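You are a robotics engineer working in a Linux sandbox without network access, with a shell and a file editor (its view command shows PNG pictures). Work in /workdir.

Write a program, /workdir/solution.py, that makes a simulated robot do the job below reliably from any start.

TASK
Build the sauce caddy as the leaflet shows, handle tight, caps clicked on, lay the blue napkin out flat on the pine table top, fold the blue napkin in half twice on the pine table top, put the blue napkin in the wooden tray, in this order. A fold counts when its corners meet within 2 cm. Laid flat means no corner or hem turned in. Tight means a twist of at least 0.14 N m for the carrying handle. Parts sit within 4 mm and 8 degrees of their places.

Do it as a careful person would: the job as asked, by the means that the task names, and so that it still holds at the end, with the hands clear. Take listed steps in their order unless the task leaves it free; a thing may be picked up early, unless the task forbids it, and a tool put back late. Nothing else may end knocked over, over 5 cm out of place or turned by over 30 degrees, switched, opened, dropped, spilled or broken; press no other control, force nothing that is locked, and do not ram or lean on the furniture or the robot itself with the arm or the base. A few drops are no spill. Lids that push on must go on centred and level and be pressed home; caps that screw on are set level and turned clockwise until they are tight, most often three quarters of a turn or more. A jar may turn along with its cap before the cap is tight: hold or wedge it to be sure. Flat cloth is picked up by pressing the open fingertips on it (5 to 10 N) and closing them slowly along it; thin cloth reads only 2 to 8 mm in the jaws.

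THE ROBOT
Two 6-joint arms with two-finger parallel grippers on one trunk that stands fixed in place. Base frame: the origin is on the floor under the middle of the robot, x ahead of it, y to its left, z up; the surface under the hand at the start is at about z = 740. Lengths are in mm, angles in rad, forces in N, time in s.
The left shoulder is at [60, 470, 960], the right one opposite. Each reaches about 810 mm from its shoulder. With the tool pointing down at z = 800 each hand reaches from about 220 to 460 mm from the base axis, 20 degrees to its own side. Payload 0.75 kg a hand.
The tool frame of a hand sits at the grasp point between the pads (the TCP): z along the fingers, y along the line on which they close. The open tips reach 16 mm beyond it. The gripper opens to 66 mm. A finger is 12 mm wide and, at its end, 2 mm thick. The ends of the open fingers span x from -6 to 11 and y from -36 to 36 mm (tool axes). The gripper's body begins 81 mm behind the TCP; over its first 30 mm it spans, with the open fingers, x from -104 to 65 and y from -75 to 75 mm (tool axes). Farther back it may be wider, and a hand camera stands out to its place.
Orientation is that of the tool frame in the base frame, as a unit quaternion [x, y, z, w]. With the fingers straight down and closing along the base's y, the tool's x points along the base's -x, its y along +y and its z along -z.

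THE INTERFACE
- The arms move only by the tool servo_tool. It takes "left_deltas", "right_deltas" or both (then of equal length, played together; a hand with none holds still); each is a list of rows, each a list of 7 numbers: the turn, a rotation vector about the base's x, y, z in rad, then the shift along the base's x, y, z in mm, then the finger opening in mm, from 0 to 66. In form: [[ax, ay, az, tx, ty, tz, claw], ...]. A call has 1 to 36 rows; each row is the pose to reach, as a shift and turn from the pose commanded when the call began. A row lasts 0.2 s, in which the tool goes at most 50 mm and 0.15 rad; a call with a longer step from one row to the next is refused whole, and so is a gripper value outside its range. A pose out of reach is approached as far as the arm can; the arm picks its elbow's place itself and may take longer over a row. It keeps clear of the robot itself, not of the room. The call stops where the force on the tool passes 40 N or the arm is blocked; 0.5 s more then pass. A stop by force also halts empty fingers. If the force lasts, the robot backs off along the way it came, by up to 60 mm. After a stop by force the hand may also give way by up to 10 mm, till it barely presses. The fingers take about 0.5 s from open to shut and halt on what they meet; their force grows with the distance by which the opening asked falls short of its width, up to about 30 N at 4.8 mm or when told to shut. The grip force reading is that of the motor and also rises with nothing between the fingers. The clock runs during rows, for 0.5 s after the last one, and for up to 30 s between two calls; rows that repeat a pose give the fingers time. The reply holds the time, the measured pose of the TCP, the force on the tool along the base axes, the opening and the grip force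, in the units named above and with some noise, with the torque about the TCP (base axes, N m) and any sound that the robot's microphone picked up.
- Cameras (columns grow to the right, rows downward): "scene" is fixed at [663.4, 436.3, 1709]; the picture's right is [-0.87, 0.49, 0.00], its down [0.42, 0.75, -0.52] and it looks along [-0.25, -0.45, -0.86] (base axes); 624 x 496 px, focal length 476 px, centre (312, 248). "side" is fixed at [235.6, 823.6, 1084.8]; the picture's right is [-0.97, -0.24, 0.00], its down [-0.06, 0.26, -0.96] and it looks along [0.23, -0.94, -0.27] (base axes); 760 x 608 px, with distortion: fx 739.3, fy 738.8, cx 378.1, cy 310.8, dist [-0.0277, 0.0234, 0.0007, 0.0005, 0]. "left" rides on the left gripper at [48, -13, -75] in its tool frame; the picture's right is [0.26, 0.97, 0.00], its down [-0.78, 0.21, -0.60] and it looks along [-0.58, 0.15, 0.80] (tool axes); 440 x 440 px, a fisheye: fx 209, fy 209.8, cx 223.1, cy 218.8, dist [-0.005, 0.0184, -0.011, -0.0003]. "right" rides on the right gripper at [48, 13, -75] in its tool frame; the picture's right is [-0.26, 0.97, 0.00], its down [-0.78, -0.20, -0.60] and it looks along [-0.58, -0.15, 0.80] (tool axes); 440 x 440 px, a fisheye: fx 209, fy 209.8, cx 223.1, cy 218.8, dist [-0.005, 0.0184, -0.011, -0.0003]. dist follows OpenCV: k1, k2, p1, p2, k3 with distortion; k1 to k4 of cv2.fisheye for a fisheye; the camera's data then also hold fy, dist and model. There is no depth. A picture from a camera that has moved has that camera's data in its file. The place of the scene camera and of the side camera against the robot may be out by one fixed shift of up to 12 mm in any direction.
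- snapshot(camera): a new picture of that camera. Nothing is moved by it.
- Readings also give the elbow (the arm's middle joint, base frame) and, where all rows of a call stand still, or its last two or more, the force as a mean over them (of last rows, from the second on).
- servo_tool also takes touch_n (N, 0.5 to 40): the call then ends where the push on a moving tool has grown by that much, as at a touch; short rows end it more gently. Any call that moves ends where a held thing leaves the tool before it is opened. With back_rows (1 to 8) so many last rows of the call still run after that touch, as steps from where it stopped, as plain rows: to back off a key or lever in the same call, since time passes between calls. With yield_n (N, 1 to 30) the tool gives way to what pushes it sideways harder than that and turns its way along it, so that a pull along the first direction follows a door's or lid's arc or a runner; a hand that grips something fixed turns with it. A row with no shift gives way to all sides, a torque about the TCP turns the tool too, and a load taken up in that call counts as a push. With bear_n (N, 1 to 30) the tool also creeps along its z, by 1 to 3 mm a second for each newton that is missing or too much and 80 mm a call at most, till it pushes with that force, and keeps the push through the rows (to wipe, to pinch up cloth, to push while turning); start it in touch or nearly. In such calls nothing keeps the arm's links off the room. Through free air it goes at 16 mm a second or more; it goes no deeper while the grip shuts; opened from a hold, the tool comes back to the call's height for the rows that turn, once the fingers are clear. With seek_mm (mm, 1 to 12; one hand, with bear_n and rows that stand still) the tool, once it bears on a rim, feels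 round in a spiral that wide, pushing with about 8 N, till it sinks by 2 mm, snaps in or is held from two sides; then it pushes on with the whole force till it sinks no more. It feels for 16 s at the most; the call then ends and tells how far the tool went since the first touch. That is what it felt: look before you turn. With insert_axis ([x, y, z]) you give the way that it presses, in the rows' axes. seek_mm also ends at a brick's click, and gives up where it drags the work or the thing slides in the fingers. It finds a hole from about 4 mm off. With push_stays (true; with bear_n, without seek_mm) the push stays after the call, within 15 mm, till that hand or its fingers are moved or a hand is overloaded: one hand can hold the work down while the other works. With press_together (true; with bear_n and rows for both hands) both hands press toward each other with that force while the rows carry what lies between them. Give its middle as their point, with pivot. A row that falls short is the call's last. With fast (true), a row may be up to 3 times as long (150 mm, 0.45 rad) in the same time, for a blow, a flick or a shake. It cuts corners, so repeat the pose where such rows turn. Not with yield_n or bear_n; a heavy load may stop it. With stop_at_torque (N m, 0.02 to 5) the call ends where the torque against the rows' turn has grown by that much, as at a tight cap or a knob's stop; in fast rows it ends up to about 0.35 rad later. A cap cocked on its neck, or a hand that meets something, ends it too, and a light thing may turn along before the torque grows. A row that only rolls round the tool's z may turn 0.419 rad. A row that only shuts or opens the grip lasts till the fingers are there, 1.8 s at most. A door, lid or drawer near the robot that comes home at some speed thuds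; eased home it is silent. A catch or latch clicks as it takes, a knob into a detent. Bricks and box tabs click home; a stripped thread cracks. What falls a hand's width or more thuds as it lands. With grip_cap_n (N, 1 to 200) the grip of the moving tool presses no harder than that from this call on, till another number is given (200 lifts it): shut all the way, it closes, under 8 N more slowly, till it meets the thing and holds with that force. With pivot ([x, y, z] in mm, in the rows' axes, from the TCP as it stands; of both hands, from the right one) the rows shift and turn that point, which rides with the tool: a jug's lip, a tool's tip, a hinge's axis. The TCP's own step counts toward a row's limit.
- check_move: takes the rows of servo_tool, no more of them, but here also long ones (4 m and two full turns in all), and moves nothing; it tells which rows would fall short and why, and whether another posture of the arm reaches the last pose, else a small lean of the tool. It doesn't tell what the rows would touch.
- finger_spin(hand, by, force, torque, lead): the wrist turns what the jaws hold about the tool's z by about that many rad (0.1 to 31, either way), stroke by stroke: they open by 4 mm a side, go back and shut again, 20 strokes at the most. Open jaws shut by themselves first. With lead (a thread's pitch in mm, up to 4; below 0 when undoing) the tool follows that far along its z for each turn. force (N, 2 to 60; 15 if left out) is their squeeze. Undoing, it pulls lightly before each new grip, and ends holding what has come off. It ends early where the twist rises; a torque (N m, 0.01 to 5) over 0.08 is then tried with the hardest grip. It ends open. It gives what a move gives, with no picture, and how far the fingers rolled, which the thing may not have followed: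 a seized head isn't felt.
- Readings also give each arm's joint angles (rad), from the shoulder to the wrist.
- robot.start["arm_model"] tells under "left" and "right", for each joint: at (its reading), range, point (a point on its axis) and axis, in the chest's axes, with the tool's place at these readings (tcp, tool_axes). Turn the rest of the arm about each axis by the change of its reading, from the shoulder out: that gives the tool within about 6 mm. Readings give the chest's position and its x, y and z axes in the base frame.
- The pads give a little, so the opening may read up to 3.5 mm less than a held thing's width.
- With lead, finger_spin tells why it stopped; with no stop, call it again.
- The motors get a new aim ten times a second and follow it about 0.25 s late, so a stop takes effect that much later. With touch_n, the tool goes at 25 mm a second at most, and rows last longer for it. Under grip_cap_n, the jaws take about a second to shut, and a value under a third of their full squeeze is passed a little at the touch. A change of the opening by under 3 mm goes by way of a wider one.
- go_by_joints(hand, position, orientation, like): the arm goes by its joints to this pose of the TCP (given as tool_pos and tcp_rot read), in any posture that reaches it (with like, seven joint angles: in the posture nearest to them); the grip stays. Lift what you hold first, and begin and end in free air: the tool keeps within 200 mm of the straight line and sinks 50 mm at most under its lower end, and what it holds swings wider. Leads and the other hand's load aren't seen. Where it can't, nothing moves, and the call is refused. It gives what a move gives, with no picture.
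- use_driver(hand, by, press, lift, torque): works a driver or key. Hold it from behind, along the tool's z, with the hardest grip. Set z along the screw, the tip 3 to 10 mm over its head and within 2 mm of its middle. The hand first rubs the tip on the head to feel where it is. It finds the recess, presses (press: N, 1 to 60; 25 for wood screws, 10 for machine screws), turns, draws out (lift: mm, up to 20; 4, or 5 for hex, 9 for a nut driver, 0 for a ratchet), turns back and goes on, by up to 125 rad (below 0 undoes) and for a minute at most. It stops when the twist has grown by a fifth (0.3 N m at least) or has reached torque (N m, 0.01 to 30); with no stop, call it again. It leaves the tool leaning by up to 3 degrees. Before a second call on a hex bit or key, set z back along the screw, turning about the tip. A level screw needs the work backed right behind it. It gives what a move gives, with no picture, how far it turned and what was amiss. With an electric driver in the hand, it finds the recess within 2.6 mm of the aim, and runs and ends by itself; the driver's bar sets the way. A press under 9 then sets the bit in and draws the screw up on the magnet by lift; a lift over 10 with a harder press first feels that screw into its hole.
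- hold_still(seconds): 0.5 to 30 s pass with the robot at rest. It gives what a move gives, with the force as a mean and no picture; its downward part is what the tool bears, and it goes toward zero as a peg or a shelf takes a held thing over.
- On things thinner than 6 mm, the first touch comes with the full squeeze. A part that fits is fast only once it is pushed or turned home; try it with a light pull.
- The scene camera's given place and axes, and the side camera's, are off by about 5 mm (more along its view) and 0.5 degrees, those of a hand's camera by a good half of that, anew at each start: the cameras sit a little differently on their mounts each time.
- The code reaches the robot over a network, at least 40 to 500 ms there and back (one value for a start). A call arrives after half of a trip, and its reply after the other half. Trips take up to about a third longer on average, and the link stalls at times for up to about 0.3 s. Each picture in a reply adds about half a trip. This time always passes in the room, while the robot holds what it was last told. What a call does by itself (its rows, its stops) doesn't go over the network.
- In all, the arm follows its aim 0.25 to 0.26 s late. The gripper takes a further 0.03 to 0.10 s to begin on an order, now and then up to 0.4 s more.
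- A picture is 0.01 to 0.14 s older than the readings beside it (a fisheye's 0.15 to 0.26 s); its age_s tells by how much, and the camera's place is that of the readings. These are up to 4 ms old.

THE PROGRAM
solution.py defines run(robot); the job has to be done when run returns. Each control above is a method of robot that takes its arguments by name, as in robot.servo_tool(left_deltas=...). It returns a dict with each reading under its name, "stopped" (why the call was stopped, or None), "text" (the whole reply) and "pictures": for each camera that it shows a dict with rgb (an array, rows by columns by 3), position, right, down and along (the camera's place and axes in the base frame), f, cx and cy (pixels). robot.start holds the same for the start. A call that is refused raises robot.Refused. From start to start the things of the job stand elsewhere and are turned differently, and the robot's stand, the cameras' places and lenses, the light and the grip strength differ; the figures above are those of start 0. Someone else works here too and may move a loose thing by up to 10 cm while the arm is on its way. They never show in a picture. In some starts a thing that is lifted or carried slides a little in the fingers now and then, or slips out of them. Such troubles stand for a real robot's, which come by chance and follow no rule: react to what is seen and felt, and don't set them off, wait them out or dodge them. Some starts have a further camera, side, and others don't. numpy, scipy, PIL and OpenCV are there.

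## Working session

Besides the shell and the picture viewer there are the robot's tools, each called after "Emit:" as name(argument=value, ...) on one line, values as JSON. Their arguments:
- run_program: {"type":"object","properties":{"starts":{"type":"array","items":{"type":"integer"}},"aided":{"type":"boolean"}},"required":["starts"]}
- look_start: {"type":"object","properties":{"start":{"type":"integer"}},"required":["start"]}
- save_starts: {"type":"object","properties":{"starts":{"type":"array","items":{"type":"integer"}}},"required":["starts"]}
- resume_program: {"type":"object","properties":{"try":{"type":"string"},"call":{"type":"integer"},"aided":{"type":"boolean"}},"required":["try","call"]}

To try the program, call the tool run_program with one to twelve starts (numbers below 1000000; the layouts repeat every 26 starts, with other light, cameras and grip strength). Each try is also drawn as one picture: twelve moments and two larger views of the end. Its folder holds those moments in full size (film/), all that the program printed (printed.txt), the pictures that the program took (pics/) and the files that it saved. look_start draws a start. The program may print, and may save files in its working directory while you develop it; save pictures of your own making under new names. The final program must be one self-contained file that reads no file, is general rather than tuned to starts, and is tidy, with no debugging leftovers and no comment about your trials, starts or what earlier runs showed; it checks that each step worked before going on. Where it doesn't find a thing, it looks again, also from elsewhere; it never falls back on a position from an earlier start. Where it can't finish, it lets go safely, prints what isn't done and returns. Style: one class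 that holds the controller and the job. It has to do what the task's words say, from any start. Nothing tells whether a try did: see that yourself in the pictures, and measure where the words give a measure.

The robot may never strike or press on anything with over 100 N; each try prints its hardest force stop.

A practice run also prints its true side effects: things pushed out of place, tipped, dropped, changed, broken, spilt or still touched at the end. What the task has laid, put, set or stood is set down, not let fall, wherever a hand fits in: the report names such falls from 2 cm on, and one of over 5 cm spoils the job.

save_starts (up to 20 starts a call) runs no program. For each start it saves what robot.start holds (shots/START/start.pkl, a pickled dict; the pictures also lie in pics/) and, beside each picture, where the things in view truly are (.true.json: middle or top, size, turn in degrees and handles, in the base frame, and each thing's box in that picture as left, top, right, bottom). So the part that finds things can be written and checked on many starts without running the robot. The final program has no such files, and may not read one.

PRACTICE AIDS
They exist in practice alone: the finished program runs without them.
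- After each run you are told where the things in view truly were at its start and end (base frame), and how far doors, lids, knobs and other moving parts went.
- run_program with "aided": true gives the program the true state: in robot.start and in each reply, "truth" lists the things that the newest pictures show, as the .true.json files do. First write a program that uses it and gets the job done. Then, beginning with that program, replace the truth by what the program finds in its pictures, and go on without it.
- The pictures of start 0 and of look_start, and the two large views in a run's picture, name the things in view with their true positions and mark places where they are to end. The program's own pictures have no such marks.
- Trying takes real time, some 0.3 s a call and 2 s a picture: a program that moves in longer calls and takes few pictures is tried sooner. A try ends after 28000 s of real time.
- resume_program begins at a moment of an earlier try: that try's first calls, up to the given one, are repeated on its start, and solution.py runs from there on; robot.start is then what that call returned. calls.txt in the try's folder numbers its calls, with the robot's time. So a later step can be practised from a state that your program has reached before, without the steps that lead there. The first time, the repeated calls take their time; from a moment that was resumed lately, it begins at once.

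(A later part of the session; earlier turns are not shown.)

Emit:
run_program(starts=[8,34,60,86,112,138,164,190,216,242,268,294], aided=true)

```text
start 8: the program ran to its end; ended at 817 s after 389 calls; force stops 0; side effects: none; picture: runs/096_start8/film.png
truly, at the start (base frame, mm): sauce caddy middle [387.0, 189.0, 760.0], turned 14.0 degrees; red squeeze bottle middle [521.0, 262.0, 787.0], turned -5.0 degrees; yellow squeeze bottle middle [565.0, 385.0, 787.0], turned -21.0 degrees; green squeeze bottle middle [473.0, 333.0, 787.0], turned -176.0 degrees; salt shaker middle [587.0, -340.0, 778.0], turned 22.0 degrees; carrying handle middle [523.0, -261.0, 811.0], turned -173.0 degrees; red nozzle cap middle [544.0, 456.0, 756.0], turned 23.0 degrees; yellow nozzle cap middle [427.0, 426.0, 756.0], turned -20.0 degrees; green nozzle cap middle [573.0, -16.0, 756.0], turned -116.0 degrees; blue napkin middle [447.0, -52.0, 761.0], its own corners [[450.0, -18.0, 741.0], [419.0, -131.0, 742.0], [411.0, -1.0, 741.0], [507.0, 41.0, 740.0]], 19% lying open; pine table top top [590.0, 0.0, 740.0], turned 90.0 degrees; tray top [377.0, -354.0, 745.0], turned -91.0 degrees; wooden tray middle [377.0, -354.0, 751.0], turned -91.0 degrees
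truly, at the end (base frame, mm): sauce caddy middle [368.0, 269.0, 760.0], turned 13.0 degrees; red squeeze bottle middle [521.0, 262.0, 787.0], turned -5.0 degrees; yellow squeeze bottle middle [565.0, 385.0, 787.0], turned -21.0 degrees; green squeeze bottle middle [473.0, 333.0, 787.0], turned -176.0 degrees; salt shaker middle [587.0, -340.0, 778.0], turned 22.0 degrees; carrying handle middle [429.0, -626.0, 811.0], turned 141.0 degrees; red nozzle cap middle [544.0, 456.0, 756.0], turned 23.0 degrees; yellow nozzle cap middle [427.0, 426.0, 756.0], turned -20.0 degrees; green nozzle cap middle [556.0, -628.0, 756.0], turned -97.0 degrees; blue napkin middle [421.0, -42.0, 741.0], its own corners [[549.0, -198.0, 746.0], [260.0, -169.0, 741.0], [295.0, 124.0, 741.0], [576.0, 82.0, 756.0]], 98% lying open; pine table top top [590.0, 0.0, 740.0], turned 90.0 degrees; tray top [377.0, -354.0, 745.0], turned -91.0 degrees; wooden tray middle [377.0, -354.0, 751.0], turned -91.0 degrees; leaflet middle [765.0, 45.0, 873.0], turned -82.0 degrees
KeyError: 'time'

start 34: the program ran to its end; ended at 813 s after 391 calls; force stops 0; side effects: none; picture: runs/096_start34/film.png
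truly, at the start (base frame, mm): sauce caddy middle [387.0, 189.0, 760.0], turned 14.0 degrees; red squeeze bottle middle [521.0, 262.0, 787.0], turned -5.0 degrees; yellow squeeze bottle middle [565.0, 385.0, 787.0], turned -21.0 degrees; green squeeze bottle middle [473.0, 333.0, 787.0], turned -176.0 degrees; salt shaker middle [587.0, -340.0, 778.0], turned 22.0 degrees; carrying handle middle [523.0, -261.0, 811.0], turned -173.0 degrees; red nozzle cap middle [544.0, 456.0, 756.0], turned 23.0 degrees; yellow nozzle cap middle [427.0, 426.0, 756.0], turned -20.0 degrees; green nozzle cap middle [573.0, -16.0, 756.0], turned -116.0 degrees; blue napkin middle [447.0, -52.0, 761.0], its own corners [[450.0, -18.0, 741.0], [419.0, -131.0, 742.0], [411.0, -1.0, 741.0], [507.0, 41.0, 740.0]], 19% lying open; pine table top top [590.0, 0.0, 740.0], turned 90.0 degrees; tray top [377.0, -354.0, 745.0], turned -91.0 degrees; wooden tray middle [377.0, -354.0, 751.0], turned -91.0 degrees; leaflet middle [765.0, 45.0, 873.0], turned -82.0 degrees
truly, at the end (base frame, mm): sauce caddy middle [365.0, 272.0, 760.0], turned 13.0 degrees; red squeeze bottle middle [521.0, 262.0, 787.0], turned -5.0 degrees; yellow squeeze bottle middle [565.0, 385.0, 787.0], turned -21.0 degrees; green squeeze bottle middle [473.0, 333.0, 787.0], turned -176.0 degrees; salt shaker middle [587.0, -340.0, 778.0], turned 22.0 degrees; carrying handle middle [430.0, -625.0, 811.0], turned 140.0 degrees; red nozzle cap middle [544.0, 456.0, 756.0], turned 23.0 degrees; yellow nozzle cap middle [427.0, 426.0, 756.0], turned -20.0 degrees; blue napkin middle [332.0, 70.0, 744.0], its own corners [[250.0, 125.0, 741.0], [247.0, 110.0, 741.0], [263.0, 134.0, 744.0], [253.0, 127.0, 753.0]],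 27% lying open; pine table top top [590.0, 0.0, 740.0], turned 90.0 degrees; tray top [377.0, -354.0, 745.0], turned -91.0 degrees; wooden tray middle [377.0, -354.0, 751.0], turned -91.0 degrees
KeyError: 'time'

start 60: the program ran to its end; ended at 820 s after 384 calls; force stops 0; side effects: none; picture: runs/096_start60/film.png
truly, at the start (base frame, mm): sauce caddy middle [387.0, 189.0, 760.0], turned 14.0 degrees; red squeeze bottle middle [521.0, 262.0, 787.0], turned -5.0 degrees; yellow squeeze bottle middle [565.0, 385.0, 787.0], turned -21.0 degrees; green squeeze bottle middle [473.0, 333.0, 787.0], turned -176.0 degrees; salt shaker middle [587.0, -340.0, 778.0], turned 22.0 degrees; carrying handle middle [523.0, -261.0, 811.0], turned -173.0 degrees; red nozzle cap middle [544.0, 456.0, 756.0], turned 23.0 degrees; yellow nozzle cap middle [427.0, 426.0, 756.0], turned -20.0 degrees; green nozzle cap middle [573.0, -16.0, 756.0], turned -116.0 degrees; blue napkin middle [447.0, -52.0, 761.0], its own corners [[450.0, -18.0, 741.0], [419.0, -131.0, 742.0], [411.0, -1.0, 741.0], [507.0, 41.0, 740.0]], 19% lying open; pine table top top [590.0, 0.0, 740.0], turned 90.0 degrees; tray top [377.0, -354.0, 745.0], turned -91.0 degrees; wooden tray middle [377.0, -354.0, 751.0], turned -91.0 degrees
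truly, at the end (base frame, mm): sauce caddy middle [360.0, 285.0, 760.0], turned 9.0 degrees; red squeeze bottle middle [521.0, 262.0, 787.0], turned -5.0 degrees; yellow squeeze bottle middle [565.0, 385.0, 787.0], turned -21.0 degrees; green squeeze bottle middle [473.0, 333.0, 787.0], turned -176.0 degrees; salt shaker middle [587.0, -340.0, 778.0], turned 22.0 degrees; carrying handle middle [429.0, -625.0, 811.0], turned 140.0 degrees; red nozzle cap middle [544.0, 456.0, 756.0], turned 23.0 degrees; yellow nozzle cap middle [427.0, 426.0, 756.0], turned -20.0 degrees; green nozzle cap middle [556.0, -629.0, 756.0], turned -101.0 degrees; blue napkin middle [335.0, 57.0, 743.0], its own corners [[249.0, 96.0, 741.0], [247.0, 104.0, 754.0], [251.0, 104.0, 760.0], [256.0, 99.0, 740.0]], 27% lying open; pine table top top [590.0, 0.0, 740.0], turned 90.0 degrees; tray top [377.0, -354.0, 745.0], turned -91.0 degrees; wooden tray middle [377.0, -354.0, 751.0], turned -91.0 degrees
KeyError: 'time'

start 86: the program ran to its end; ended at 853 s after 378 calls; force stops 0; side effects: none; picture: runs/096_start86/film.png
truly, at the start (base frame, mm): sauce caddy middle [387.0, 189.0, 760.0], turned 14.0 degrees; red squeeze bottle middle [521.0, 262.0, 787.0], turned -5.0 degrees; yellow squeeze bottle middle [565.0, 385.0, 787.0], turned -21.0 degrees; green squeeze bottle middle [473.0, 333.0, 787.0], turned -176.0 degrees; salt shaker middle [587.0, -340.0, 778.0], turned 22.0 degrees; carrying handle middle [523.0, -261.0, 811.0], turned -173.0 degrees; red nozzle cap middle [544.0, 456.0, 756.0], turned 23.0 degrees; yellow nozzle cap middle [427.0, 426.0, 756.0], turned -20.0 degrees; green nozzle cap middle [573.0, -16.0, 756.0], turned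 -116.0 degrees; blue napkin middle [447.0, -52.0, 761.0], its own corners [[450.0, -18.0, 741.0], [419.0, -131.0, 742.0], [411.0, -1.0, 741.0], [507.0, 41.0, 740.0]], 19% lying open; pine table top top [590.0, 0.0, 740.0], turned 90.0 degrees; tray top [377.0, -354.0, 745.0], turned -91.0 degrees; wooden tray middle [377.0, -354.0, 751.0], turned -91.0 degrees
truly, at the end (base frame, mm): sauce caddy middle [366.0, 274.0, 760.0], turned 13.0 degrees; red squeeze bottle middle [521.0, 262.0, 787.0], turned -5.0 degrees; yellow squeeze bottle middle [565.0, 385.0, 787.0], turned -21.0 degrees; green squeeze bottle middle [473.0, 333.0, 787.0], turned -176.0 degrees; salt shaker middle [587.0, -340.0, 778.0], turned 22.0 degrees; carrying handle middle [430.0, -625.0, 811.0], turned 141.0 degrees; red nozzle cap middle [544.0, 456.0, 756.0], turned 23.0 degrees; yellow nozzle cap middle [427.0, 426.0, 756.0], turned -20.0 degrees; green nozzle cap middle [556.0, -626.0, 756.0], turned -98.0 degrees; blue napkin middle [338.0, 69.0, 743.0], its own corners [[260.0, 135.0, 745.0], [258.0, 93.0, 742.0], [310.0, 135.0, 743.0], [274.0, 147.0, 741.0]], 29% lying open; pine table top top [590.0, 0.0, 740.0], turned 90.0 degrees; tray top [377.0, -354.0, 745.0], turned -91.0 degrees; wooden tray middle [377.0, -354.0, 751.0], turned -91.0 degrees
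KeyError: 'time'

start 112: the program ran to its end; ended at 858 s after 372 calls; force stops 0; side effects: none; picture: runs/096_start112/film.png
truly, at the start (base frame, mm): sauce caddy middle [387.0, 189.0, 760.0], turned 14.0 degrees; red squeeze bottle middle [521.0, 262.0, 787.0], turned -5.0 degrees; yellow squeeze bottle middle [565.0, 385.0, 787.0], turned -21.0 degrees; green squeeze bottle middle [473.0, 333.0, 787.0], turned -176.0 degrees; salt shaker middle [587.0, -340.0, 778.0], turned 22.0 degrees; carrying handle middle [523.0, -261.0, 811.0], turned -173.0 degrees; red nozzle cap middle [544.0, 456.0, 756.0], turned 23.0 degrees; yellow nozzle cap middle [427.0, 426.0, 756.0], turned -20.0 degrees; green nozzle cap middle [573.0, -16.0, 756.0], turned -116.0 degrees; blue napkin middle [447.0, -52.0, 761.0], its own corners [[450.0, -18.0, 741.0], [419.0, -131.0, 742.0], [411.0, -1.0, 741.0], [507.0, 41.0, 740.0]], 19% lying open; pine table top top [590.0, 0.0, 740.0], turned 90.0 degrees; tray top [377.0, -354.0, 745.0], turned -91.0 degrees; wooden tray middle [377.0, -354.0, 751.0], turned -91.0 degrees
truly, at the end (base frame, mm): sauce caddy middle [366.0, 276.0, 760.0], turned 13.0 degrees; red squeeze bottle middle [521.0, 262.0, 787.0], turned -5.0 degrees; yellow squeeze bottle middle [565.0, 385.0, 787.0], turned -21.0 degrees; green squeeze bottle middle [473.0, 333.0, 787.0], turned -176.0 degrees; salt shaker middle [587.0, -340.0, 778.0], turned 22.0 degrees; carrying handle middle [427.0, -625.0, 811.0], turned 141.0 degrees; red nozzle cap middle [544.0, 456.0, 756.0], turned 23.0 degrees; yellow nozzle cap middle [427.0, 426.0, 756.0], turned -20.0 degrees; green nozzle cap middle [557.0, -627.0, 756.0], turned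 -100.0 degrees; blue napkin middle [420.0, -8.0, 743.0], its own corners [[571.0, 72.0, 745.0], [498.0, -92.0, 741.0], [285.0, -137.0, 741.0], [289.0, 30.0, 743.0]], 74% lying open; pine table top top [590.0, 0.0, 740.0], turned 90.0 degrees; tray top [377.0, -354.0, 745.0], turned -91.0 degrees; wooden tray middle [377.0, -354.0, 751.0], turned -91.0 degrees; leaflet middle [765.0, 45.0, 873.0], turned -82.0 degrees
KeyError: 'time'

start 138: the program ran to its end; ended at 815 s after 368 calls; force stops 0; side effects: none; picture: runs/096_start138/film.png
truly, at the start (base frame, mm): sauce caddy middle [387.0, 189.0, 760.0], turned 14.0 degrees; red squeeze bottle middle [521.0, 262.0, 787.0], turned -5.0 degrees; yellow squeeze bottle middle [565.0, 385.0, 787.0], turned -21.0 degrees; green squeeze bottle middle [473.0, 333.0, 787.0], turned -176.0 degrees; salt shaker middle [587.0, -340.0, 778.0], turned 22.0 degrees; carrying handle middle [523.0, -261.0, 811.0], turned -173.0 degrees; red nozzle cap middle [544.0, 456.0, 756.0], turned 23.0 degrees; yellow nozzle cap middle [427.0, 426.0, 756.0], turned -20.0 degrees; green nozzle cap middle [573.0, -16.0, 756.0], turned -116.0 degrees; blue napkin middle [447.0, -52.0, 761.0], its own corners [[450.0, -18.0, 741.0], [419.0, -131.0, 742.0], [411.0, -1.0, 741.0], [507.0, 41.0, 740.0]], 19% lying open; pine table top top [590.0, 0.0, 740.0], turned 90.0 degrees; tray top [377.0, -354.0, 745.0], turned -91.0 degrees; wooden tray middle [377.0, -354.0, 751.0], turned -91.0 degrees
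truly, at the end (base frame, mm): sauce caddy middle [367.0, 274.0, 760.0], turned 13.0 degrees; red squeeze bottle middle [521.0, 262.0, 787.0], turned -5.0 degrees; yellow squeeze bottle middle [565.0, 385.0, 787.0], turned -21.0 degrees; green squeeze bottle middle [473.0, 333.0, 787.0], turned -176.0 degrees; salt shaker middle [587.0, -340.0, 778.0], turned 22.0 degrees; carrying handle middle [429.0, -626.0, 811.0], turned 141.0 degrees; red nozzle cap middle [544.0, 456.0, 756.0], turned 23.0 degrees; yellow nozzle cap middle [427.0, 426.0, 756.0], turned -20.0 degrees; green nozzle cap middle [555.0, -628.0, 756.0], turned -99.0 degrees; blue napkin middle [331.0, -9.0, 742.0], its own corners [[252.0, 130.0, 745.0], [254.0, 134.0, 741.0], [267.0, -156.0, 741.0], [273.0, -159.0, 748.0]], 51% lying open; pine table top top [590.0, 0.0, 740.0], turned 90.0 degrees; tray top [377.0, -354.0, 745.0], turned -91.0 degrees; wooden tray middle [377.0, -354.0, 751.0], turned -91.0 degrees
KeyError: 'time'

start 164: the program ran to its end; ended at 826 s after 419 calls; force stops 0; side effects: none; picture: runs/096_start164/film.png
truly, at the start (base frame, mm): sauce caddy middle [387.0, 189.0, 760.0], turned 14.0 degrees; red squeeze bottle middle [521.0, 262.0, 787.0], turned -5.0 degrees; yellow squeeze bottle middle [565.0, 385.0, 787.0], turned -21.0 degrees; green squeeze bottle middle [473.0, 333.0, 787.0], turned -176.0 degrees; salt shaker middle [587.0, -340.0, 778.0], turned 22.0 degrees; carrying handle middle [523.0, -261.0, 811.0], turned -173.0 degrees; red nozzle cap middle [544.0, 456.0, 756.0], turned 23.0 degrees; yellow nozzle cap middle [427.0, 426.0, 756.0], turned -20.0 degrees; green nozzle cap middle [573.0, -16.0, 756.0],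 turned -116.0 degrees; blue napkin middle [447.0, -52.0, 761.0], its own corners [[450.0, -18.0, 741.0], [419.0, -131.0, 742.0], [411.0, -1.0, 741.0], [507.0, 41.0, 740.0]], 19% lying open; pine table top top [590.0, 0.0, 740.0], turned 90.0 degrees; tray top [377.0, -354.0, 745.0], turned -91.0 degrees; wooden tray middle [377.0, -354.0, 751.0], turned -91.0 degrees
truly, at the end (base frame, mm): sauce caddy middle [366.0, 274.0, 760.0], turned 13.0 degrees; red squeeze bottle middle [521.0, 262.0, 787.0], turned -5.0 degrees; yellow squeeze bottle middle [565.0, 385.0, 787.0], turned -21.0 degrees; green squeeze bottle middle [473.0, 333.0, 787.0], turned -176.0 degrees; salt shaker middle [587.0, -340.0, 778.0], turned 22.0 degrees; carrying handle middle [429.0, -626.0, 811.0], turned 140.0 degrees; red nozzle cap middle [544.0, 456.0, 756.0], turned 23.0 degrees; yellow nozzle cap middle [427.0, 426.0, 756.0], turned -20.0 degrees; green nozzle cap middle [556.0, -627.0, 756.0], turned -99.0 degrees; blue napkin middle [379.0, 13.0, 754.0], its own corners [[448.0, 58.0, 741.0], [436.0, 25.0, 747.0], [438.0, 71.0, 741.0], [345.0, 52.0, 741.0]], 21% lying open; pine table top top [590.0, 0.0, 740.0], turned 90.0 degrees; tray top [377.0, -354.0, 745.0], turned -91.0 degrees; wooden tray middle [377.0, -354.0, 751.0], turned -91.0 degrees; leaflet middle [765.0, 45.0, 873.0], turned -82.0 degrees
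KeyError: 'time'

start 190: the program ran to its end; ended at 861 s after 416 calls; force stops 0; side effects: none; picture: runs/096_start190/film.png
truly, at the start (base frame, mm): sauce caddy middle [387.0, 189.0, 760.0], turned 14.0 degrees; red squeeze bottle middle [521.0, 262.0, 787.0], turned -5.0 degrees; yellow squeeze bottle middle [565.0, 385.0, 787.0], turned -21.0 degrees; green squeeze bottle middle [473.0, 333.0, 787.0], turned -176.0 degrees; salt shaker middle [587.0, -340.0, 778.0], turned 22.0 degrees; carrying handle middle [523.0, -261.0, 811.0], turned -173.0 degrees; red nozzle cap middle [544.0, 456.0, 756.0], turned 23.0 degrees; yellow nozzle cap middle [427.0, 426.0, 756.0], turned -20.0 degrees; green nozzle cap middle [573.0, -16.0, 756.0], turned -116.0 degrees; blue napkin middle [447.0, -52.0, 761.0], its own corners [[450.0, -18.0, 741.0], [419.0, -131.0, 742.0], [411.0, -1.0, 741.0], [507.0, 41.0, 740.0]], 19% lying open; pine table top top [590.0, 0.0, 740.0], turned 90.0 degrees; tray top [377.0, -354.0, 745.0], turned -91.0 degrees; wooden tray middle [377.0, -354.0, 751.0], turned -91.0 degrees; leaflet middle [765.0, 45.0, 873.0], turned -82.0 degrees
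truly, at the end (base frame, mm): sauce caddy middle [366.0, 272.0, 760.0], turned 14.0 degrees; red squeeze bottle middle [521.0, 262.0, 787.0], turned -5.0 degrees; yellow squeeze bottle middle [565.0, 385.0, 787.0], turned -21.0 degrees; green squeeze bottle middle [473.0, 333.0, 787.0], turned -176.0 degrees; salt shaker middle [587.0, -340.0, 778.0], turned 22.0 degrees; carrying handle middle [429.0, -624.0, 811.0], turned 141.0 degrees; red nozzle cap middle [544.0, 456.0, 756.0], turned 23.0 degrees; yellow nozzle cap middle [427.0, 426.0, 756.0], turned -20.0 degrees; green nozzle cap middle [557.0, -627.0, 756.0], turned -100.0 degrees; blue napkin middle [537.0, 9.0, 746.0], its own corners [[544.0, -188.0, 743.0], [416.0, 13.0, 754.0], [558.0, 184.0, 741.0], [514.0, -58.0, 746.0]], 44% lying open; pine table top top [590.0, 0.0, 740.0], turned 90.0 degrees; tray top [377.0, -354.0, 745.0], turned -91.0 degrees; wooden tray middle [377.0, -354.0, 751.0], turned -91.0 degrees; leaflet middle [765.0, 45.0, 873.0], turned -82.0 degrees
KeyError: 'time'

start 216: the program ran to its end; ended at 841 s after 381 calls; force stops 0; side effects: none; picture: runs/096_start216/film.png
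truly, at the start (base frame, mm): sauce caddy middle [387.0, 189.0, 760.0], turned 14.0 degrees; red squeeze bottle middle [521.0, 262.0, 787.0], turned -5.0 degrees; yellow squeeze bottle middle [565.0, 385.0, 787.0], turned -21.0 degrees; green squeeze bottle middle [473.0, 333.0, 787.0], turned -176.0 degrees; salt shaker middle [587.0, -340.0, 778.0], turned 22.0 degrees; carrying handle middle [523.0, -261.0, 811.0], turned -173.0 degrees; red nozzle cap middle [544.0, 456.0, 756.0], turned 23.0 degrees; yellow nozzle cap middle [427.0, 426.0, 756.0], turned -20.0 degrees; green nozzle cap middle [573.0, -16.0, 756.0], turned -116.0 degrees; blue napkin middle [447.0, -52.0, 761.0], its own corners [[450.0, -18.0, 741.0], [419.0, -131.0, 742.0], [411.0, -1.0, 741.0], [507.0, 41.0, 740.0]], 19% lying open; pine table top top [590.0, 0.0, 740.0], turned 90.0 degrees; tray top [377.0, -354.0, 745.0], turned -91.0 degrees; wooden tray middle [377.0, -354.0, 751.0], turned -91.0 degrees
truly, at the end (base frame, mm): sauce caddy middle [367.0, 272.0, 760.0], turned 14.0 degrees; red squeeze bottle middle [521.0, 262.0, 787.0], turned -5.0 degrees; yellow squeeze bottle middle [565.0, 385.0, 787.0], turned -21.0 degrees; green squeeze bottle middle [473.0, 333.0, 787.0], turned -176.0 degrees; salt shaker middle [587.0, -340.0, 778.0], turned 22.0 degrees; carrying handle middle [429.0, -626.0, 811.0], turned 140.0 degrees; red nozzle cap middle [544.0, 456.0, 756.0], turned 23.0 degrees; yellow nozzle cap middle [427.0, 426.0, 756.0], turned -20.0 degrees; green nozzle cap middle [555.0, -628.0, 756.0], turned -100.0 degrees; blue napkin middle [397.0, -81.0, 750.0], its own corners [[392.0, 10.0, 741.0], [404.0, -1.0, 741.0], [421.0, 19.0, 741.0], [410.0, 14.0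, 741.0]], 23% lying open; pine table top top [590.0, 0.0, 740.0], turned 90.0 degrees; tray top [377.0, -354.0, 745.0], turned -91.0 degrees; wooden tray middle [377.0, -354.0, 751.0], turned -91.0 degrees; leaflet middle [765.0, 45.0, 873.0], turned -82.0 degrees
KeyError: 'time'

start 242: the program ran to its end; ended at 823 s after 350 calls; force stops 0; side effects: none; picture: runs/096_start242/film.png
truly, at the start (base frame, mm): sauce caddy middle [387.0, 189.0, 760.0], turned 14.0 degrees; red squeeze bottle middle [521.0, 262.0, 787.0], turned -5.0 degrees; yellow squeeze bottle middle [565.0, 385.0, 787.0], turned -21.0 degrees; green squeeze bottle middle [473.0, 333.0, 787.0], turned -176.0 degrees; salt shaker middle [587.0, -340.0, 778.0], turned 22.0 degrees; carrying handle middle [523.0, -261.0, 811.0], turned -173.0 degrees; red nozzle cap middle [544.0, 456.0, 756.0], turned 23.0 degrees; yellow nozzle cap middle [427.0, 426.0, 756.0], turned -20.0 degrees; green nozzle cap middle [573.0, -16.0, 756.0], turned -116.0 degrees; blue napkin middle [447.0, -52.0, 761.0], its own corners [[450.0, -18.0, 741.0], [419.0, -131.0, 742.0], [411.0, -1.0, 741.0], [507.0, 41.0, 740.0]], 19% lying open; pine table top top [590.0, 0.0, 740.0], turned 90.0 degrees; tray top [377.0, -354.0, 745.0], turned -91.0 degrees; wooden tray middle [377.0, -354.0, 751.0], turned -91.0 degrees
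truly, at the end (base frame, mm): sauce caddy middle [363.0, 274.0, 760.0], turned 13.0 degrees; red squeeze bottle middle [521.0, 262.0, 787.0], turned -5.0 degrees; yellow squeeze bottle middle [565.0, 385.0, 787.0], turned -21.0 degrees; green squeeze bottle middle [473.0, 333.0, 787.0], turned -176.0 degrees; salt shaker middle [587.0, -340.0, 778.0], turned 22.0 degrees; carrying handle middle [430.0, -625.0, 811.0], turned 142.0 degrees; red nozzle cap middle [544.0, 456.0, 756.0], turned 23.0 degrees; yellow nozzle cap middle [427.0, 426.0, 756.0], turned -20.0 degrees; blue napkin middle [322.0, 84.0, 745.0], its own corners [[268.0, 151.0, 741.0], [267.0, 144.0, 741.0], [255.0, 151.0, 743.0], [247.0, 162.0, 743.0]], 29% lying open; pine table top top [590.0, 0.0, 740.0], turned 90.0 degrees; tray top [380.0, -365.0, 745.0], turned -89.0 degrees; wooden tray middle [380.0, -365.0, 751.0], turned -89.0 degrees
KeyError: 'time'

start 268: the program ran to its end; ended at 839 s after 403 calls; force stops 0; side effects: none; picture: runs/096_start268/film.png
truly, at the start (base frame, mm): sauce caddy middle [387.0, 189.0, 760.0], turned 14.0 degrees; red squeeze bottle middle [521.0, 262.0, 787.0], turned -5.0 degrees; yellow squeeze bottle middle [565.0, 385.0, 787.0], turned -21.0 degrees; green squeeze bottle middle [473.0, 333.0, 787.0], turned -176.0 degrees; salt shaker middle [587.0, -340.0, 778.0], turned 22.0 degrees; carrying handle middle [523.0, -261.0, 811.0], turned -173.0 degrees; red nozzle cap middle [544.0, 456.0, 756.0], turned 23.0 degrees; yellow nozzle cap middle [427.0, 426.0, 756.0], turned -20.0 degrees; green nozzle cap middle [573.0, -16.0, 756.0], turned -116.0 degrees; blue napkin middle [447.0, -52.0, 761.0], its own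 corners [[450.0, -18.0, 741.0], [419.0, -131.0, 742.0], [411.0, -1.0, 741.0], [507.0, 41.0, 740.0]], 19% lying open; pine table top top [590.0, 0.0, 740.0], turned 90.0 degrees; tray top [377.0, -354.0, 745.0], turned -91.0 degrees; wooden tray middle [377.0, -354.0, 751.0], turned -91.0 degrees
truly, at the end (base frame, mm): sauce caddy middle [367.0, 274.0, 760.0], turned 13.0 degrees; red squeeze bottle middle [521.0, 262.0, 787.0], turned -5.0 degrees; yellow squeeze bottle middle [565.0, 385.0, 787.0], turned -21.0 degrees; green squeeze bottle middle [473.0, 333.0, 787.0], turned -176.0 degrees; salt shaker middle [587.0, -340.0, 778.0], turned 22.0 degrees; carrying handle middle [427.0, -625.0, 811.0], turned 141.0 degrees; yellow nozzle cap middle [427.0, 426.0, 756.0], turned -20.0 degrees; green nozzle cap middle [554.0, -631.0, 756.0], turned -89.0 degrees; blue napkin middle [441.0, -17.0, 742.0], its own corners [[566.0, 125.0, 742.0], [580.0, -149.0, 741.0], [302.0, -154.0, 747.0], [306.0, 124.0, 750.0]], 94% lying open; pine table top top [590.0, 0.0, 740.0], turned 90.0 degrees; tray top [377.0, -354.0, 745.0], turned -91.0 degrees; wooden tray middle [377.0, -354.0, 751.0], turned -91.0 degrees; leaflet middle [765.0, 45.0, 873.0], turned -82.0 degrees
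KeyError: 'time'

start 294: the program ran to its end; ended at 827 s after 390 calls; force stops 0; side effects: none; picture: runs/096_start294/film.png
truly, at the start (base frame, mm): sauce caddy middle [387.0, 189.0, 760.0], turned 14.0 degrees; red squeeze bottle middle [521.0, 262.0, 787.0], turned -5.0 degrees; yellow squeeze bottle middle [565.0, 385.0, 787.0], turned -21.0 degrees; green squeeze bottle middle [473.0, 333.0, 787.0], turned -176.0 degrees; salt shaker middle [587.0, -340.0, 778.0], turned 22.0 degrees; carrying handle middle [523.0, -261.0, 811.0], turned -173.0 degrees; red nozzle cap middle [544.0, 456.0, 756.0], turned 23.0 degrees; yellow nozzle cap middle [427.0, 426.0, 756.0], turned -20.0 degrees; green nozzle cap middle [573.0, -16.0, 756.0], turned -116.0 degrees; blue napkin middle [447.0, -52.0, 761.0], its own corners [[450.0, -18.0, 741.0], [419.0, -131.0, 742.0], [411.0, -1.0, 741.0], [507.0, 41.0, 740.0]], 19% lying open; pine table top top [590.0, 0.0, 740.0], turned 90.0 degrees; tray top [377.0, -354.0, 745.0], turned -91.0 degrees; wooden tray middle [377.0, -354.0, 751.0], turned -91.0 degrees
truly, at the end (base frame, mm): sauce caddy middle [368.0, 275.0, 760.0], turned 13.0 degrees; red squeeze bottle middle [521.0, 262.0, 787.0], turned -5.0 degrees; yellow squeeze bottle middle [565.0, 385.0, 787.0], turned -21.0 degrees; green squeeze bottle middle [473.0, 333.0, 787.0], turned -176.0 degrees; salt shaker middle [587.0, -340.0, 778.0], turned 22.0 degrees; carrying handle middle [429.0, -625.0, 811.0], turned 141.0 degrees; red nozzle cap middle [544.0, 456.0, 756.0], turned 23.0 degrees; yellow nozzle cap middle [427.0, 426.0, 756.0], turned -20.0 degrees; green nozzle cap middle [555.0, -630.0, 756.0], turned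 -99.0 degrees; blue napkin middle [501.0, -32.0, 746.0], its own corners [[563.0, 140.0, 741.0], [499.0, -114.0, 743.0], [579.0, -54.0, 741.0], [334.0, 15.0, 763.0]], 52% lying open; pine table top top [590.0, 0.0, 740.0], turned 90.0 degrees; tray top [377.0, -354.0, 745.0], turned -91.0 degrees; wooden tray middle [377.0, -354.0, 751.0], turned -91.0 degrees; leaflet middle [765.0, 45.0, 873.0], turned -82.0 degrees
KeyError: 'time'
```

```bash
cd /workdir/dev; python3 ov.py 96 | cut -c1-420; python3 f1.py 96
```

```text
8: A built@138 19% T 28% S 47% S 57% S 63% S 93% h 93% h 94% S 93% S 95% h 96% h 97% S 98% h 98% h 98% end@817 real 1204
34: B built@137 19% T 25% S 36% T 26% S 34% S 52% S 98% h 97% h 97%
     across@512#234 e25 [13.8 0.07] mend e25 [12.6 0.05]
     along@638#300 e25 ly0.00 e32 [13.2 0.08] mend e29 end@813 real 1270
60: A built@141 19% T 26% S 55% S 84% h 86% h 85% S 85% h 85% h 87% S 96% h 97% h 98%
     across@618#278 e9 [5.8 0.03]
     along@702#322 e9 ly0.00 e21 end@819 real 1216
86: B built@155 19% T 27% S 51% S 96% h 98% h 98%
     across@398#172 e65 [30.9 0.29] mend e38 [34.8 0.32] mend e46 [11.5 0.03]
     along@585#259 e46 ly0.00 e77 [21.0 0.67] mend e66 [21.5 0.21] mend e66 end@851 real 1215
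112: A built@147 19% T 32% S 63% S 94% h 93% h 96%
     across@371#166 e11 [6.7 0.07]
     along@456#208 e11 ly0.00 e130 [133.7 0.43] e130 
   shake T 28% T 30% S 45% S 65% S 74% end@856 real 1330
138: B built@137 19% T 24% T 33% T 35% T 28% S 40% SLIP S 24% 24% T 40% S 75% S 82% S 96% h 97% h 97%
     across@738#326 e9 end@815 real 1277
164: A built@133 19% T 24% S 62% S 96% h 96% h 97% S 88% h 88% h 96%
     across@481#235 e5 [6.7 0.04]
     along@558#278 e5 ly0.00 e18 [12.6 0.59] mend e18 [11.7 0.14] mend e17 [13.0 0.09] e17 
   shake T 21% end@826 real 1251
190: B built@142 19% T 30% SLIP S 47% S SLIP 39% T 44% S 47% S 93% h 97% h 98%
     across@549#261 e18 [13.0 0.06]
     along@630#305 e18 ly0.00 e190 [65.5 0.4] e190 
   shake T 26% S 44% end@860 real 1354
216: A built@144 19% T 27% S 52% S 97% h 96% h 97%
     across@387#172 e9 [9.3 0.03]
     along@476#214 e10 ly0.00 e13 [11.2 0.23] mend e12 [14.4 0.09] mend e13 [15.9 0.07] e13 
   shake T 22% T 23% end@840 real 1267
242: B built@161 19% T 24% S 63% SLIP S 97% h 98% h 98%
     across@444#184 e11 [8.0 0.04]
     along@542#228 e10 ly0.00 e23 [23.0 0.35] mend e26 [23.4 0.25] mend e26 end@821 real 1143
268: A built@146 19% T 27% S 51% S 98% h 98% h 98%
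     across@347#167 e6 [8.2 0.03]
     along@434#211 e6 ly0.00 e11 [10.4 0.05]
     into_tray@543#271 e11 [10.1 0.41] e11 
   shake T 29% T 28% S 56% S 94% end@838 real 1333
294: B built@142 19% T 29% SLIP S 46% S 97% h 97% h 98%
     across@388#178 e13 [7.6 0.03]
     along@471#219 e12 ly0.00 e183 [6.9 0.28] mend e179 [7.9 0.22] mend e176 [7.3 0.24] e176 
   shake T 37% S 52% end@826 real 1252
96 34 L  bite(9,26) T(21,21,14) down(20,18,26) open(18,9,28) wiped(2,4,10) off(-3,0,3) z1 1.0
96 34 R  bite(14,23) T(5,12,17) down(0,8,28) open(-8,2,25) wiped(-13,-3,19) off(-24,0,10) z1 1.0
96 60 L  bite(14,24) T(43,25,17) down(38,23,36) open(41,24,37) wiped(15,11,10) off(2,4,2) z1 1.0
96 60 R  bite(21,21) T(13,12,19) down(12,-2,26) open(8,-4,24) wiped(6,-6,10) off(1,-7,7) z1 1.0
96 86 L  bite(7,22) T(27,26,17) down(23,28,17) open(40,19,26) wiped(47,16,17) off(53,12,3) z1 1.0
96 86 R  bite(16,22) T(29,24,16) down(27,27,16) open(40,37,37) wiped(68,17,3) off(64,11,5) z1 2.0
96 112 L  bite(12,23) T(20,18,15) down(12,10,30) open(6,4,23) wiped(-5,4,6) off(-6,5,5) z1 1.0
96 112 R  bite(20,20) T(26,12,15) down(24,16,16) open(14,2,19) wiped(7,-1,11) off(4,-3,11) z1 1.0
96 138 L  bite(12,21) T(14,18,16) down(7,27,29) open(3,12,23) wiped(-6,11,9) off(-2,4,5) z1 1.0
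96 138 R  bite(12,25) T(23,17,19) down(15,5,36) open(12,1,23) wiped(5,-3,8) off(6,-3,8) z1 1.0
96 164 L  bite(19,20) T(24,15,16) down(17,5,26) open(8,0,23) wiped(1,-4,9) off(2,-5,5) z1 4.0
96 164 R  bite(11,19) T(29,15,20) down(21,10,30) open(23,12,28) wiped(11,4,12) off(2,-1,7) z1 4.0
96 190 L  bite(15,27) T(18,20,15) down(9,28,25) open(-3,15,27) wiped(-13,9,4) off(-15,9,3) z1 1.0
96 190 R  bite(3,20) T(17,12,15) down(19,8,14) open(9,11,16) wiped(5,7,11) off(-7,-1,18) z1 1.0
96 216 L  bite(18,17) T(26,17,13) down(23,24,15) open(23,16,17) wiped(15,13,12) off(3,3,9) z1 1.0
96 216 R  bite(17,25) T(25,15,15) down(15,18,25) open(8,4,22) wiped(3,-1,5) off(3,-7,1) z1 2.0
96 242 L  bite(8,30) T(18,26,15) down(17,24,16) open(12,12,20) wiped(0,11,10) off(-7,4,10) z1 2.0
96 242 R  bite(18,19) T(16,25,15) down(11,31,16) open(-3,22,15) wiped(-4,9,10) off(-8,1,5) z1 1.0
96 268 L  bite(16,14) T(20,24,16) down(12,17,27) open(4,12,19) wiped(-1,9,3) off(-1,6,1) z1 1.0
96 268 R  bite(17,25) T(26,20,19) down(24,18,20) open(23,4,28) wiped(6,0,5) off(2,-2,7) z1 1.0
96 294 L  bite(10,27) T(18,22,14) down(12,17,37) open(5,12,30) wiped(-11,6,0) off(-12,6,0) z1 1.0
96 294 R  bite(17,23) T(21,22,17) down(19,25,17) open(13,12,24) wiped(4,-2,14) off(0,-5,9) z1 1.0
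```

```bash
cd /workdir/dev; python3 f2.py 96 | cut -c1-150 | grep -v -E "AIM|shut|brushed"; for s in 112 190 268; do echo == $s; awk '/STEP fold_along/{f=1} /take_by_tip/{if(f)exit} f' ../runs/096_start$s/log.txt | grep -E "  <|= |STEP|NIP|INSETS|MISS|AIM|TILT" | cut -c1-220; done; MM=260 SKIP="shut lying pinned brushed mended swivelled" python3 fv.py 96 265 7 34:300:360 60:322:390 112:208:265 164:278:345 190:305:365 216:214:275 242:228:290 268:211:335 294:219:280
```

```text
== 096_start34 fold_along
   view  (0,0,1) (3,24,9) (287,21,3) (285,23,3) 
   lying (13,3,1) (17,27,8) (259,-10,36) (257,-7,44) | (258,-9,31) (279,-96,7) g2.2 1.9
   up    (13,3,1) (14,27,9) (135,-9,118) (130,-3,122) | (137,-9,112) (148,-94,116) g2.2 1.9
   down  (-4,1,1) (-6,25,9) (25,5,25) (23,12,29) | (29,5,19) (29,-83,15) g2.2 1.9
   open  (-6,0,1) (-8,23,9) (18,12,29) (17,22,23) | (33,5,23) (36,-85,14) g33.9 33.6
   wiped (-13,-10,0) (-14,10,8) (1,3,15) (5,12,9) | (61,124,122) (67,-199,123) g33.9 33.6
   off   (-14,-11,0) (-14,8,4) (-1,4,13) (1,17,5) | (12,19,83) (16,-718,307) g62.7 33.6
   mended (-22,-11,1) (-19,4,1) (-16,6,13) (-6,13,4) | (-7,6,81) (13,-718,305) g62.4 65.7
== 096_start60 fold_along
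   view  (0,0,1) (-7,-1,8) (274,54,2) (278,56,1) 
   lying (18,-3,1) (12,-4,8) (258,17,68) (253,14,38) | (253,14,35) (288,-63,6) g2.1 1.9
   up    (9,-8,1) (2,-11,8) (123,17,132) (134,2,108) | (136,2,105) (160,-87,100) g2.1 1.8
   down  (5,-11,1) (-2,-14,8) (25,-13,50) (32,-25,23) | (32,-25,19) (58,-102,18) g2.1 1.8
   open  (5,-11,1) (-2,-14,9) (29,-19,42) (42,-17,27) | (37,-25,23) (62,-95,28) g34.2 34.3
   wiped (4,-10,0) (-3,-13,2) (-2,-5,14) (15,-13,23) | (64,92,120) (91,-216,126) g34.2 34.3
   off   (4,-10,0) (-3,-13,1) (-5,-5,14) (-1,-5,20) | (15,-12,75) (33,-705,307) g62.1 34.3
== 096_start86 fold_along
   view  (0,0,2) (19,42,6) (286,29,13) (292,11,1) 
   lying (14,-5,2) (32,37,6) (261,3,38) (295,9,1) | (268,-3,30) (281,-99,6) g2.2 1.9
   up    (13,-5,2) (27,37,6) (137,10,114) (201,-38,12) | (146,1,110) (151,-94,113) g2.2 1.9
   down  (0,-10,2) (4,34,6) (42,28,24) (105,27,22) | (47,19,18) (42,-78,15) g2.2 1.9
   open  (0,-10,2) (4,34,6) (44,30,29) (88,33,14) | (55,18,24) (45,-80,13) g33.6 34.4
   wiped (-3,-18,2) (-2,25,5) (18,33,7) (56,29,10) | (80,137,121) (76,-195,123) g33.6 34.8
   off   (-3,-16,2) (-2,27,4) (11,39,1) (58,32,9) | (33,36,81) (25,-710,304) g61.4 34.8
   mended (-2,-20,2) (-2,23,4) (11,36,1) (47,25,3) | (6,27,80) (22,-710,304) g62.1 65.9
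   mended (-3,-19,2) (-1,23,5) (13,35,1) (49,23,3) | (9,22,80) (22,-710,305) g61.8 66.1
== 096_start112 fold_along
   view  (0,0,1) (-3,-4,11) (284,-6,5) (288,-12,1) 
   lying (12,1,1) (10,-3,11) (253,-37,40) (256,-41,38) | (257,-40,33) (280,-120,6) g2.6 0.8
   view  (11,0,1) (7,-5,11) (129,-13,18) (136,-19,19) 
   view  (11,0,1) (7,-5,11) (129,-13,18) (136,-19,19) 
   view  (84,-88,1) (130,-57,1) (151,-221,3) (136,-219,1) 
== 096_start164 fold_along
   view  (0,0,4) (0,-2,6) (287,3,5) (282,5,4) 
   lying (12,2,4) (14,1,6) (266,-37,53) (253,-28,36) | (257,-30,37) (279,-112,7) g2.0 1.9
   up    (13,2,4) (14,1,6) (133,-27,130) (137,-26,106) | (139,-28,108) (153,-112,115) g2.0 1.9
   down  (14,4,4) (15,2,6) (22,-14,38) (37,-17,19) | (37,-17,19) (37,-99,18) g2.0 1.9
   open  (14,4,3) (16,2,7) (28,-5,38) (35,-15,23) | (43,-17,24) (45,-99,22) g33.6 33.5
   wiped (14,4,1) (14,3,2) (9,1,22) (26,-10,15) | (70,101,122) (71,-216,123) g33.6 33.5
   off   (15,5,1) (12,6,1) (3,12,13) (15,2,14) | (20,-1,84) (18,-739,307) g61.7 33.5
   mended (14,2,1) (12,3,1) (2,11,11) (13,10,13) | (10,4,81) (15,-738,306) g62.3 65.9
   mended (13,-1,1) (11,0,1) (1,8,10) (12,9,13) | (11,5,79) (15,-738,307) g62.2 65.9
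== 096_start190 fold_along
   view  (0,0,1) (-1,6,18) (276,21,3) (285,5,1) 
   lying (13,2,1) (15,10,18) (252,-10,63) (290,-6,3) | (257,-16,40) (276,-104,6) g1.9 1.5
   up    (19,6,1) (22,14,18) (117,2,128) (210,-130,12) | (131,-11,111) (143,-98,117) g1.9 1.5
   down  (20,6,1) (24,12,17) (24,18,38) (150,-72,13) | (36,0,22) (21,-85,14) g1.9 1.5
   open  (20,6,0) (22,14,14) (15,21,34) (150,-71,12) | (41,0,26) (29,-84,17) g33.7 33.6
   wiped (19,6,0) (18,18,12) (1,26,4) (151,-72,12) | (71,118,124) (56,-202,121) g33.7 33.6
   off   (16,11,0) (13,31,5) (-11,31,1) (149,-72,11) | (21,18,81) (11,-724,307) g62.1 33.6
   view  (16,11,0) (13,31,5) (-11,31,1) (149,-72,11) 
   view  (16,11,0) (13,31,5) (-11,31,1) (149,-72,11) 
   view  (115,-309,1) (79,-106,1) (130,-61,13) (71,-234,12) 
   view  (0,0,2) (-7,-2,1) (282,-7,10) (286,-3,1) 
   lying (13,-10,2) (7,-12,1) (248,-30,44) (252,-34,31) | (257,-36,25) (269,-124,6) g2.0 2.5
   up    (12,-10,2) (7,-12,2) (118,-21,122) (127,-29,115) | (132,-34,112) (139,-123,117) g2.0 2.2
   down  (12,-9,2) (5,-11,2) (19,-20,31) (24,-33,24) | (26,-38,20) (26,-124,13) g2.0 2.5
   open  (12,-9,2) (6,-11,2) (11,-18,28) (15,-31,26) | (33,-36,25) (30,-121,18) g33.8 33.9
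   wiped (12,-9,1) (4,-12,1) (3,-8,1) (7,-17,9) | (60,84,121) (59,-240,122) g33.8 33.9
   off   (12,-8,1) (4,-11,1) (-1,-6,1) (1,-11,7) | (18,-14,83) (11,-740,307) g61.8 33.9
   mended (8,-4,1) (1,-7,1) (-4,-2,1) (-2,-4,7) | (4,-11,82) (10,-741,304) g61.8 65.9
   mended (8,-5,1) (0,-7,1) (-5,-1,1) (-3,0,6) | (2,-5,81) (5,-739,304) g62.2 65.9
== 096_start242 fold_along
   view  (0,0,1) (2,7,5) (290,-1,10) (294,-8,3) 
   lying (16,3,1) (19,11,4) (257,-28,49) (263,-35,46) | (263,-35,35) (288,-116,6) g2.0 1.9
   up    (9,4,1) (12,12,4) (133,-20,121) (138,-28,123) | (144,-31,113) (151,-117,105) g2.0 1.8
   down  (10,6,1) (13,13,6) (29,-3,27) (26,-13,28) | (35,-16,18) (30,-100,12) g2.0 1.8
   open  (10,6,1) (13,13,6) (25,-4,37) (19,-14,37) | (43,-16,26) (38,-99,15) g34.3 33.7
   wiped (10,6,1) (13,13,5) (1,9,6) (4,-12,3) | (70,104,122) (64,-219,120) g34.3 33.8
   off   (10,7,1) (12,14,1) (-9,20,5) (2,4,6) | (20,-1,83) (22,-735,306) g61.6 33.8
   mended (7,3,1) (8,11,1) (-14,19,3) (-4,6,4) | (-10,17,84) (18,-738,305) g62.2 65.9
   mended (1,4,1) (2,11,1) (-19,22,3) (-11,11,3) | (-7,12,80) (16,-737,305) g61.6 65.9
== 096_start268 fold_along
   view  (0,0,1) (-1,-2,7) (289,-4,1) (295,-5,1) 
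   lying (15,-3,1) (13,-6,7) (263,-37,37) (265,-40,33) | (265,-36,31) (277,-124,8) g2.0 2.2
   up    (13,-4,1) (11,-7,6) (139,-30,115) (142,-34,114) | (144,-29,110) (150,-120,118) g2.0 1.6
   down  (10,-6,1) (8,-9,7) (32,-26,24) (33,-31,22) | (36,-26,19) (37,-113,15) g2.0 1.6
   open  (10,-6,1) (8,-9,7) (28,-12,27) (26,-16,30) | (40,-27,23) (44,-112,21) g33.9 33.9
   wiped (10,-5,1) (7,-9,1) (19,-5,11) (15,-8,12) | (70,93,122) (71,-229,123) g33.9 33.9
   off   (11,-4,1) (7,-7,1) (11,1,8) (8,-1,9) | (21,-11,83) (19,-738,307) g61.8 33.9
== 096_start294 fold_along
   view  (0,0,1) (-3,2,9) (286,0,1) (290,-12,1) 
   lying (16,6,1) (14,8,9) (257,-30,40) (288,-21,5) | (261,-33,37) (282,-121,7) g1.8 1.6
   up    (17,6,1) (15,9,9) (134,-26,113) (200,-123,4) | (138,-30,111) (147,-119,119) g1.8 1.6
   down  (8,5,1) (6,7,9) (35,-12,24) (153,-99,8) | (38,-16,22) (34,-101,21) g1.8 1.6
   open  (8,5,1) (6,8,7) (43,0,4) (153,-97,8) | (44,-13,26) (42,-98,27) g33.9 34.6
   wiped (8,5,1) (6,8,7) (43,0,4) (153,-97,8) | (71,103,124) (66,-218,125) g33.9 34.6
   off   (9,5,1) (6,7,6) (44,1,4) (159,-94,8) | (26,-2,83) (16,-741,307) g62.4 34.6
   view  (9,5,1) (6,7,6) (44,1,4) (159,-94,8) 
   mended (6,7,1) (3,9,3) (9,6,20) (157,-83,7) | (18,0,82) (13,-740,303) g62.0 66.0
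   view  (6,7,1) (3,9,3) (9,6,20) (157,-83,7) 
   mended (0,2,1) (-4,5,2) (2,1,19) (152,-77,7) | (12,0,82) (13,-737,304) g61.7 65.8
   view  (0,2,1) (-4,5,2) (2,1,19) (152,-77,7) 
   view  (0,2,1) (-4,5,2) (2,1,19) (152,-77,7) 
   view  (105,-302,1) (184,-180,1) (136,-64,1) (152,-238,1) 
== 112
208 t456 STEP fold_along
210 t463 = hover True gaps 0.0 0.0
223 t493 = hover True gaps 50.0 37.3
224 t493 AIM left [2.4 5.  0. ] -5.3 dip 0.03 50.0 19.0
225 t493 AIM right [7.4 3.3 0. ] -3.2 dip 0.02 37.0 12.5
235 t511 = pinch True gaps 2.7 0.8
235 t511 NIP [(0.0015, 50.0, True), (0.001, 37.0, True)]
238 t512 = take True gaps 2.6 0.8
239 t512 TILT [np.float64(-0.15), np.float64(-0.64)]
240 t521 = fold False gaps 2.6 0.4
242 t529   < servo_tool {}  ["left hand out of reach, approached as far as the arm can: row 1 (row 1: the arm can't take that pose from this posture; short by 5.0 mm and 0.0 rad)"]
242 t529 = trail False gaps 1.8 65.9
== 190
305 t630 STEP fold_along
307 t636 = hover True gaps 0.0 0.0
320 t665 = hover True gaps 49.4 36.7
321 t665 AIM left [0.1 4.  0. ] -3.1 dip 0.03 50.0 19.0
322 t665 AIM right [8.  2.3 0. ] -4.4 dip 0.02 37.0 12.5
330 t679 = pinch True gaps 1.9 1.5
330 t679 NIP [(0.0015, 50.0, True), (0.001, 37.0, True)]
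333 t680 = take True gaps 1.9 1.5
334 t680 TILT [np.float64(-0.15), np.float64(-0.64)]
338 t693 MISS [array([ 0.07, -0.16, -0.87]), array([ 0.03,  0.1 , -1.13])]
341 t693 INSETS [array([24., 22.]), array([ 8., 18.])] LEANS [0.84 0.88]
343 t700 MISS [array([ 1.8, -3.4,  7.1]), array([ 0.2,  0.7, -0.7])] [array([ 0.  , -0.61, -1.  ]), array([-0.06, -0.32, -0.91])]
352 t723 = hover True gaps 0.1 33.6
362 t736 = fold True gaps 62.1 33.6
== 268
211 t434 STEP fold_along
213 t440 = hover True gaps 0.1 0.3
226 t469 = hover True gaps 50.1 36.9
227 t469 AIM left [5.  3.2 0. ] -5.7 dip 0.03 50.0 19.0
228 t469 AIM right [0.8 1.  0. ] 0.0 dip 0.02 37.0 12.5
238 t485 = pinch True gaps 2.0 2.2
238 t485 NIP [(0.0015, 50.0, True), (0.001, 37.0, True)]
241 t486 = take True gaps 2.0 2.2
242 t486 TILT [np.float64(-0.15), np.float64(-0.64)]
246 t498 MISS [array([ 0.04, -0.14, -0.81]), array([-0.04,  0.08, -1.07])]
249 t498 INSETS [array([24., 23.]), array([12., 15.])] LEANS [0.84 0.88]
251 t505 MISS [array([ 0.9, -1.2,  3.7]), array([-0.4,  0.4,  0.5])] [array([ 0.  , -0.57, -0.95]), array([-0.06, -0.35, -0.95])]
260 t528 = hover True gaps 0.0 33.9
267 t538 = fold True gaps 61.8 33.9
271 t543 STEP draw_into_tray
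274 t552 = look_at (right) gaps 66.0 65.9
277 t558 = hover True gaps 66.0 50.6
278 t558 AIM right [-0.7 -0.6  0. ] 0.1 dip 0.02 51.0 19.5
285 t570 = pinch True gaps 66.0 2.8
285 t570 NIP [(0.001, 51.0, True)]
285 t570 = take True gaps 66.0 2.8
298 t597 = look_at (right) gaps 66.0 66.0
```

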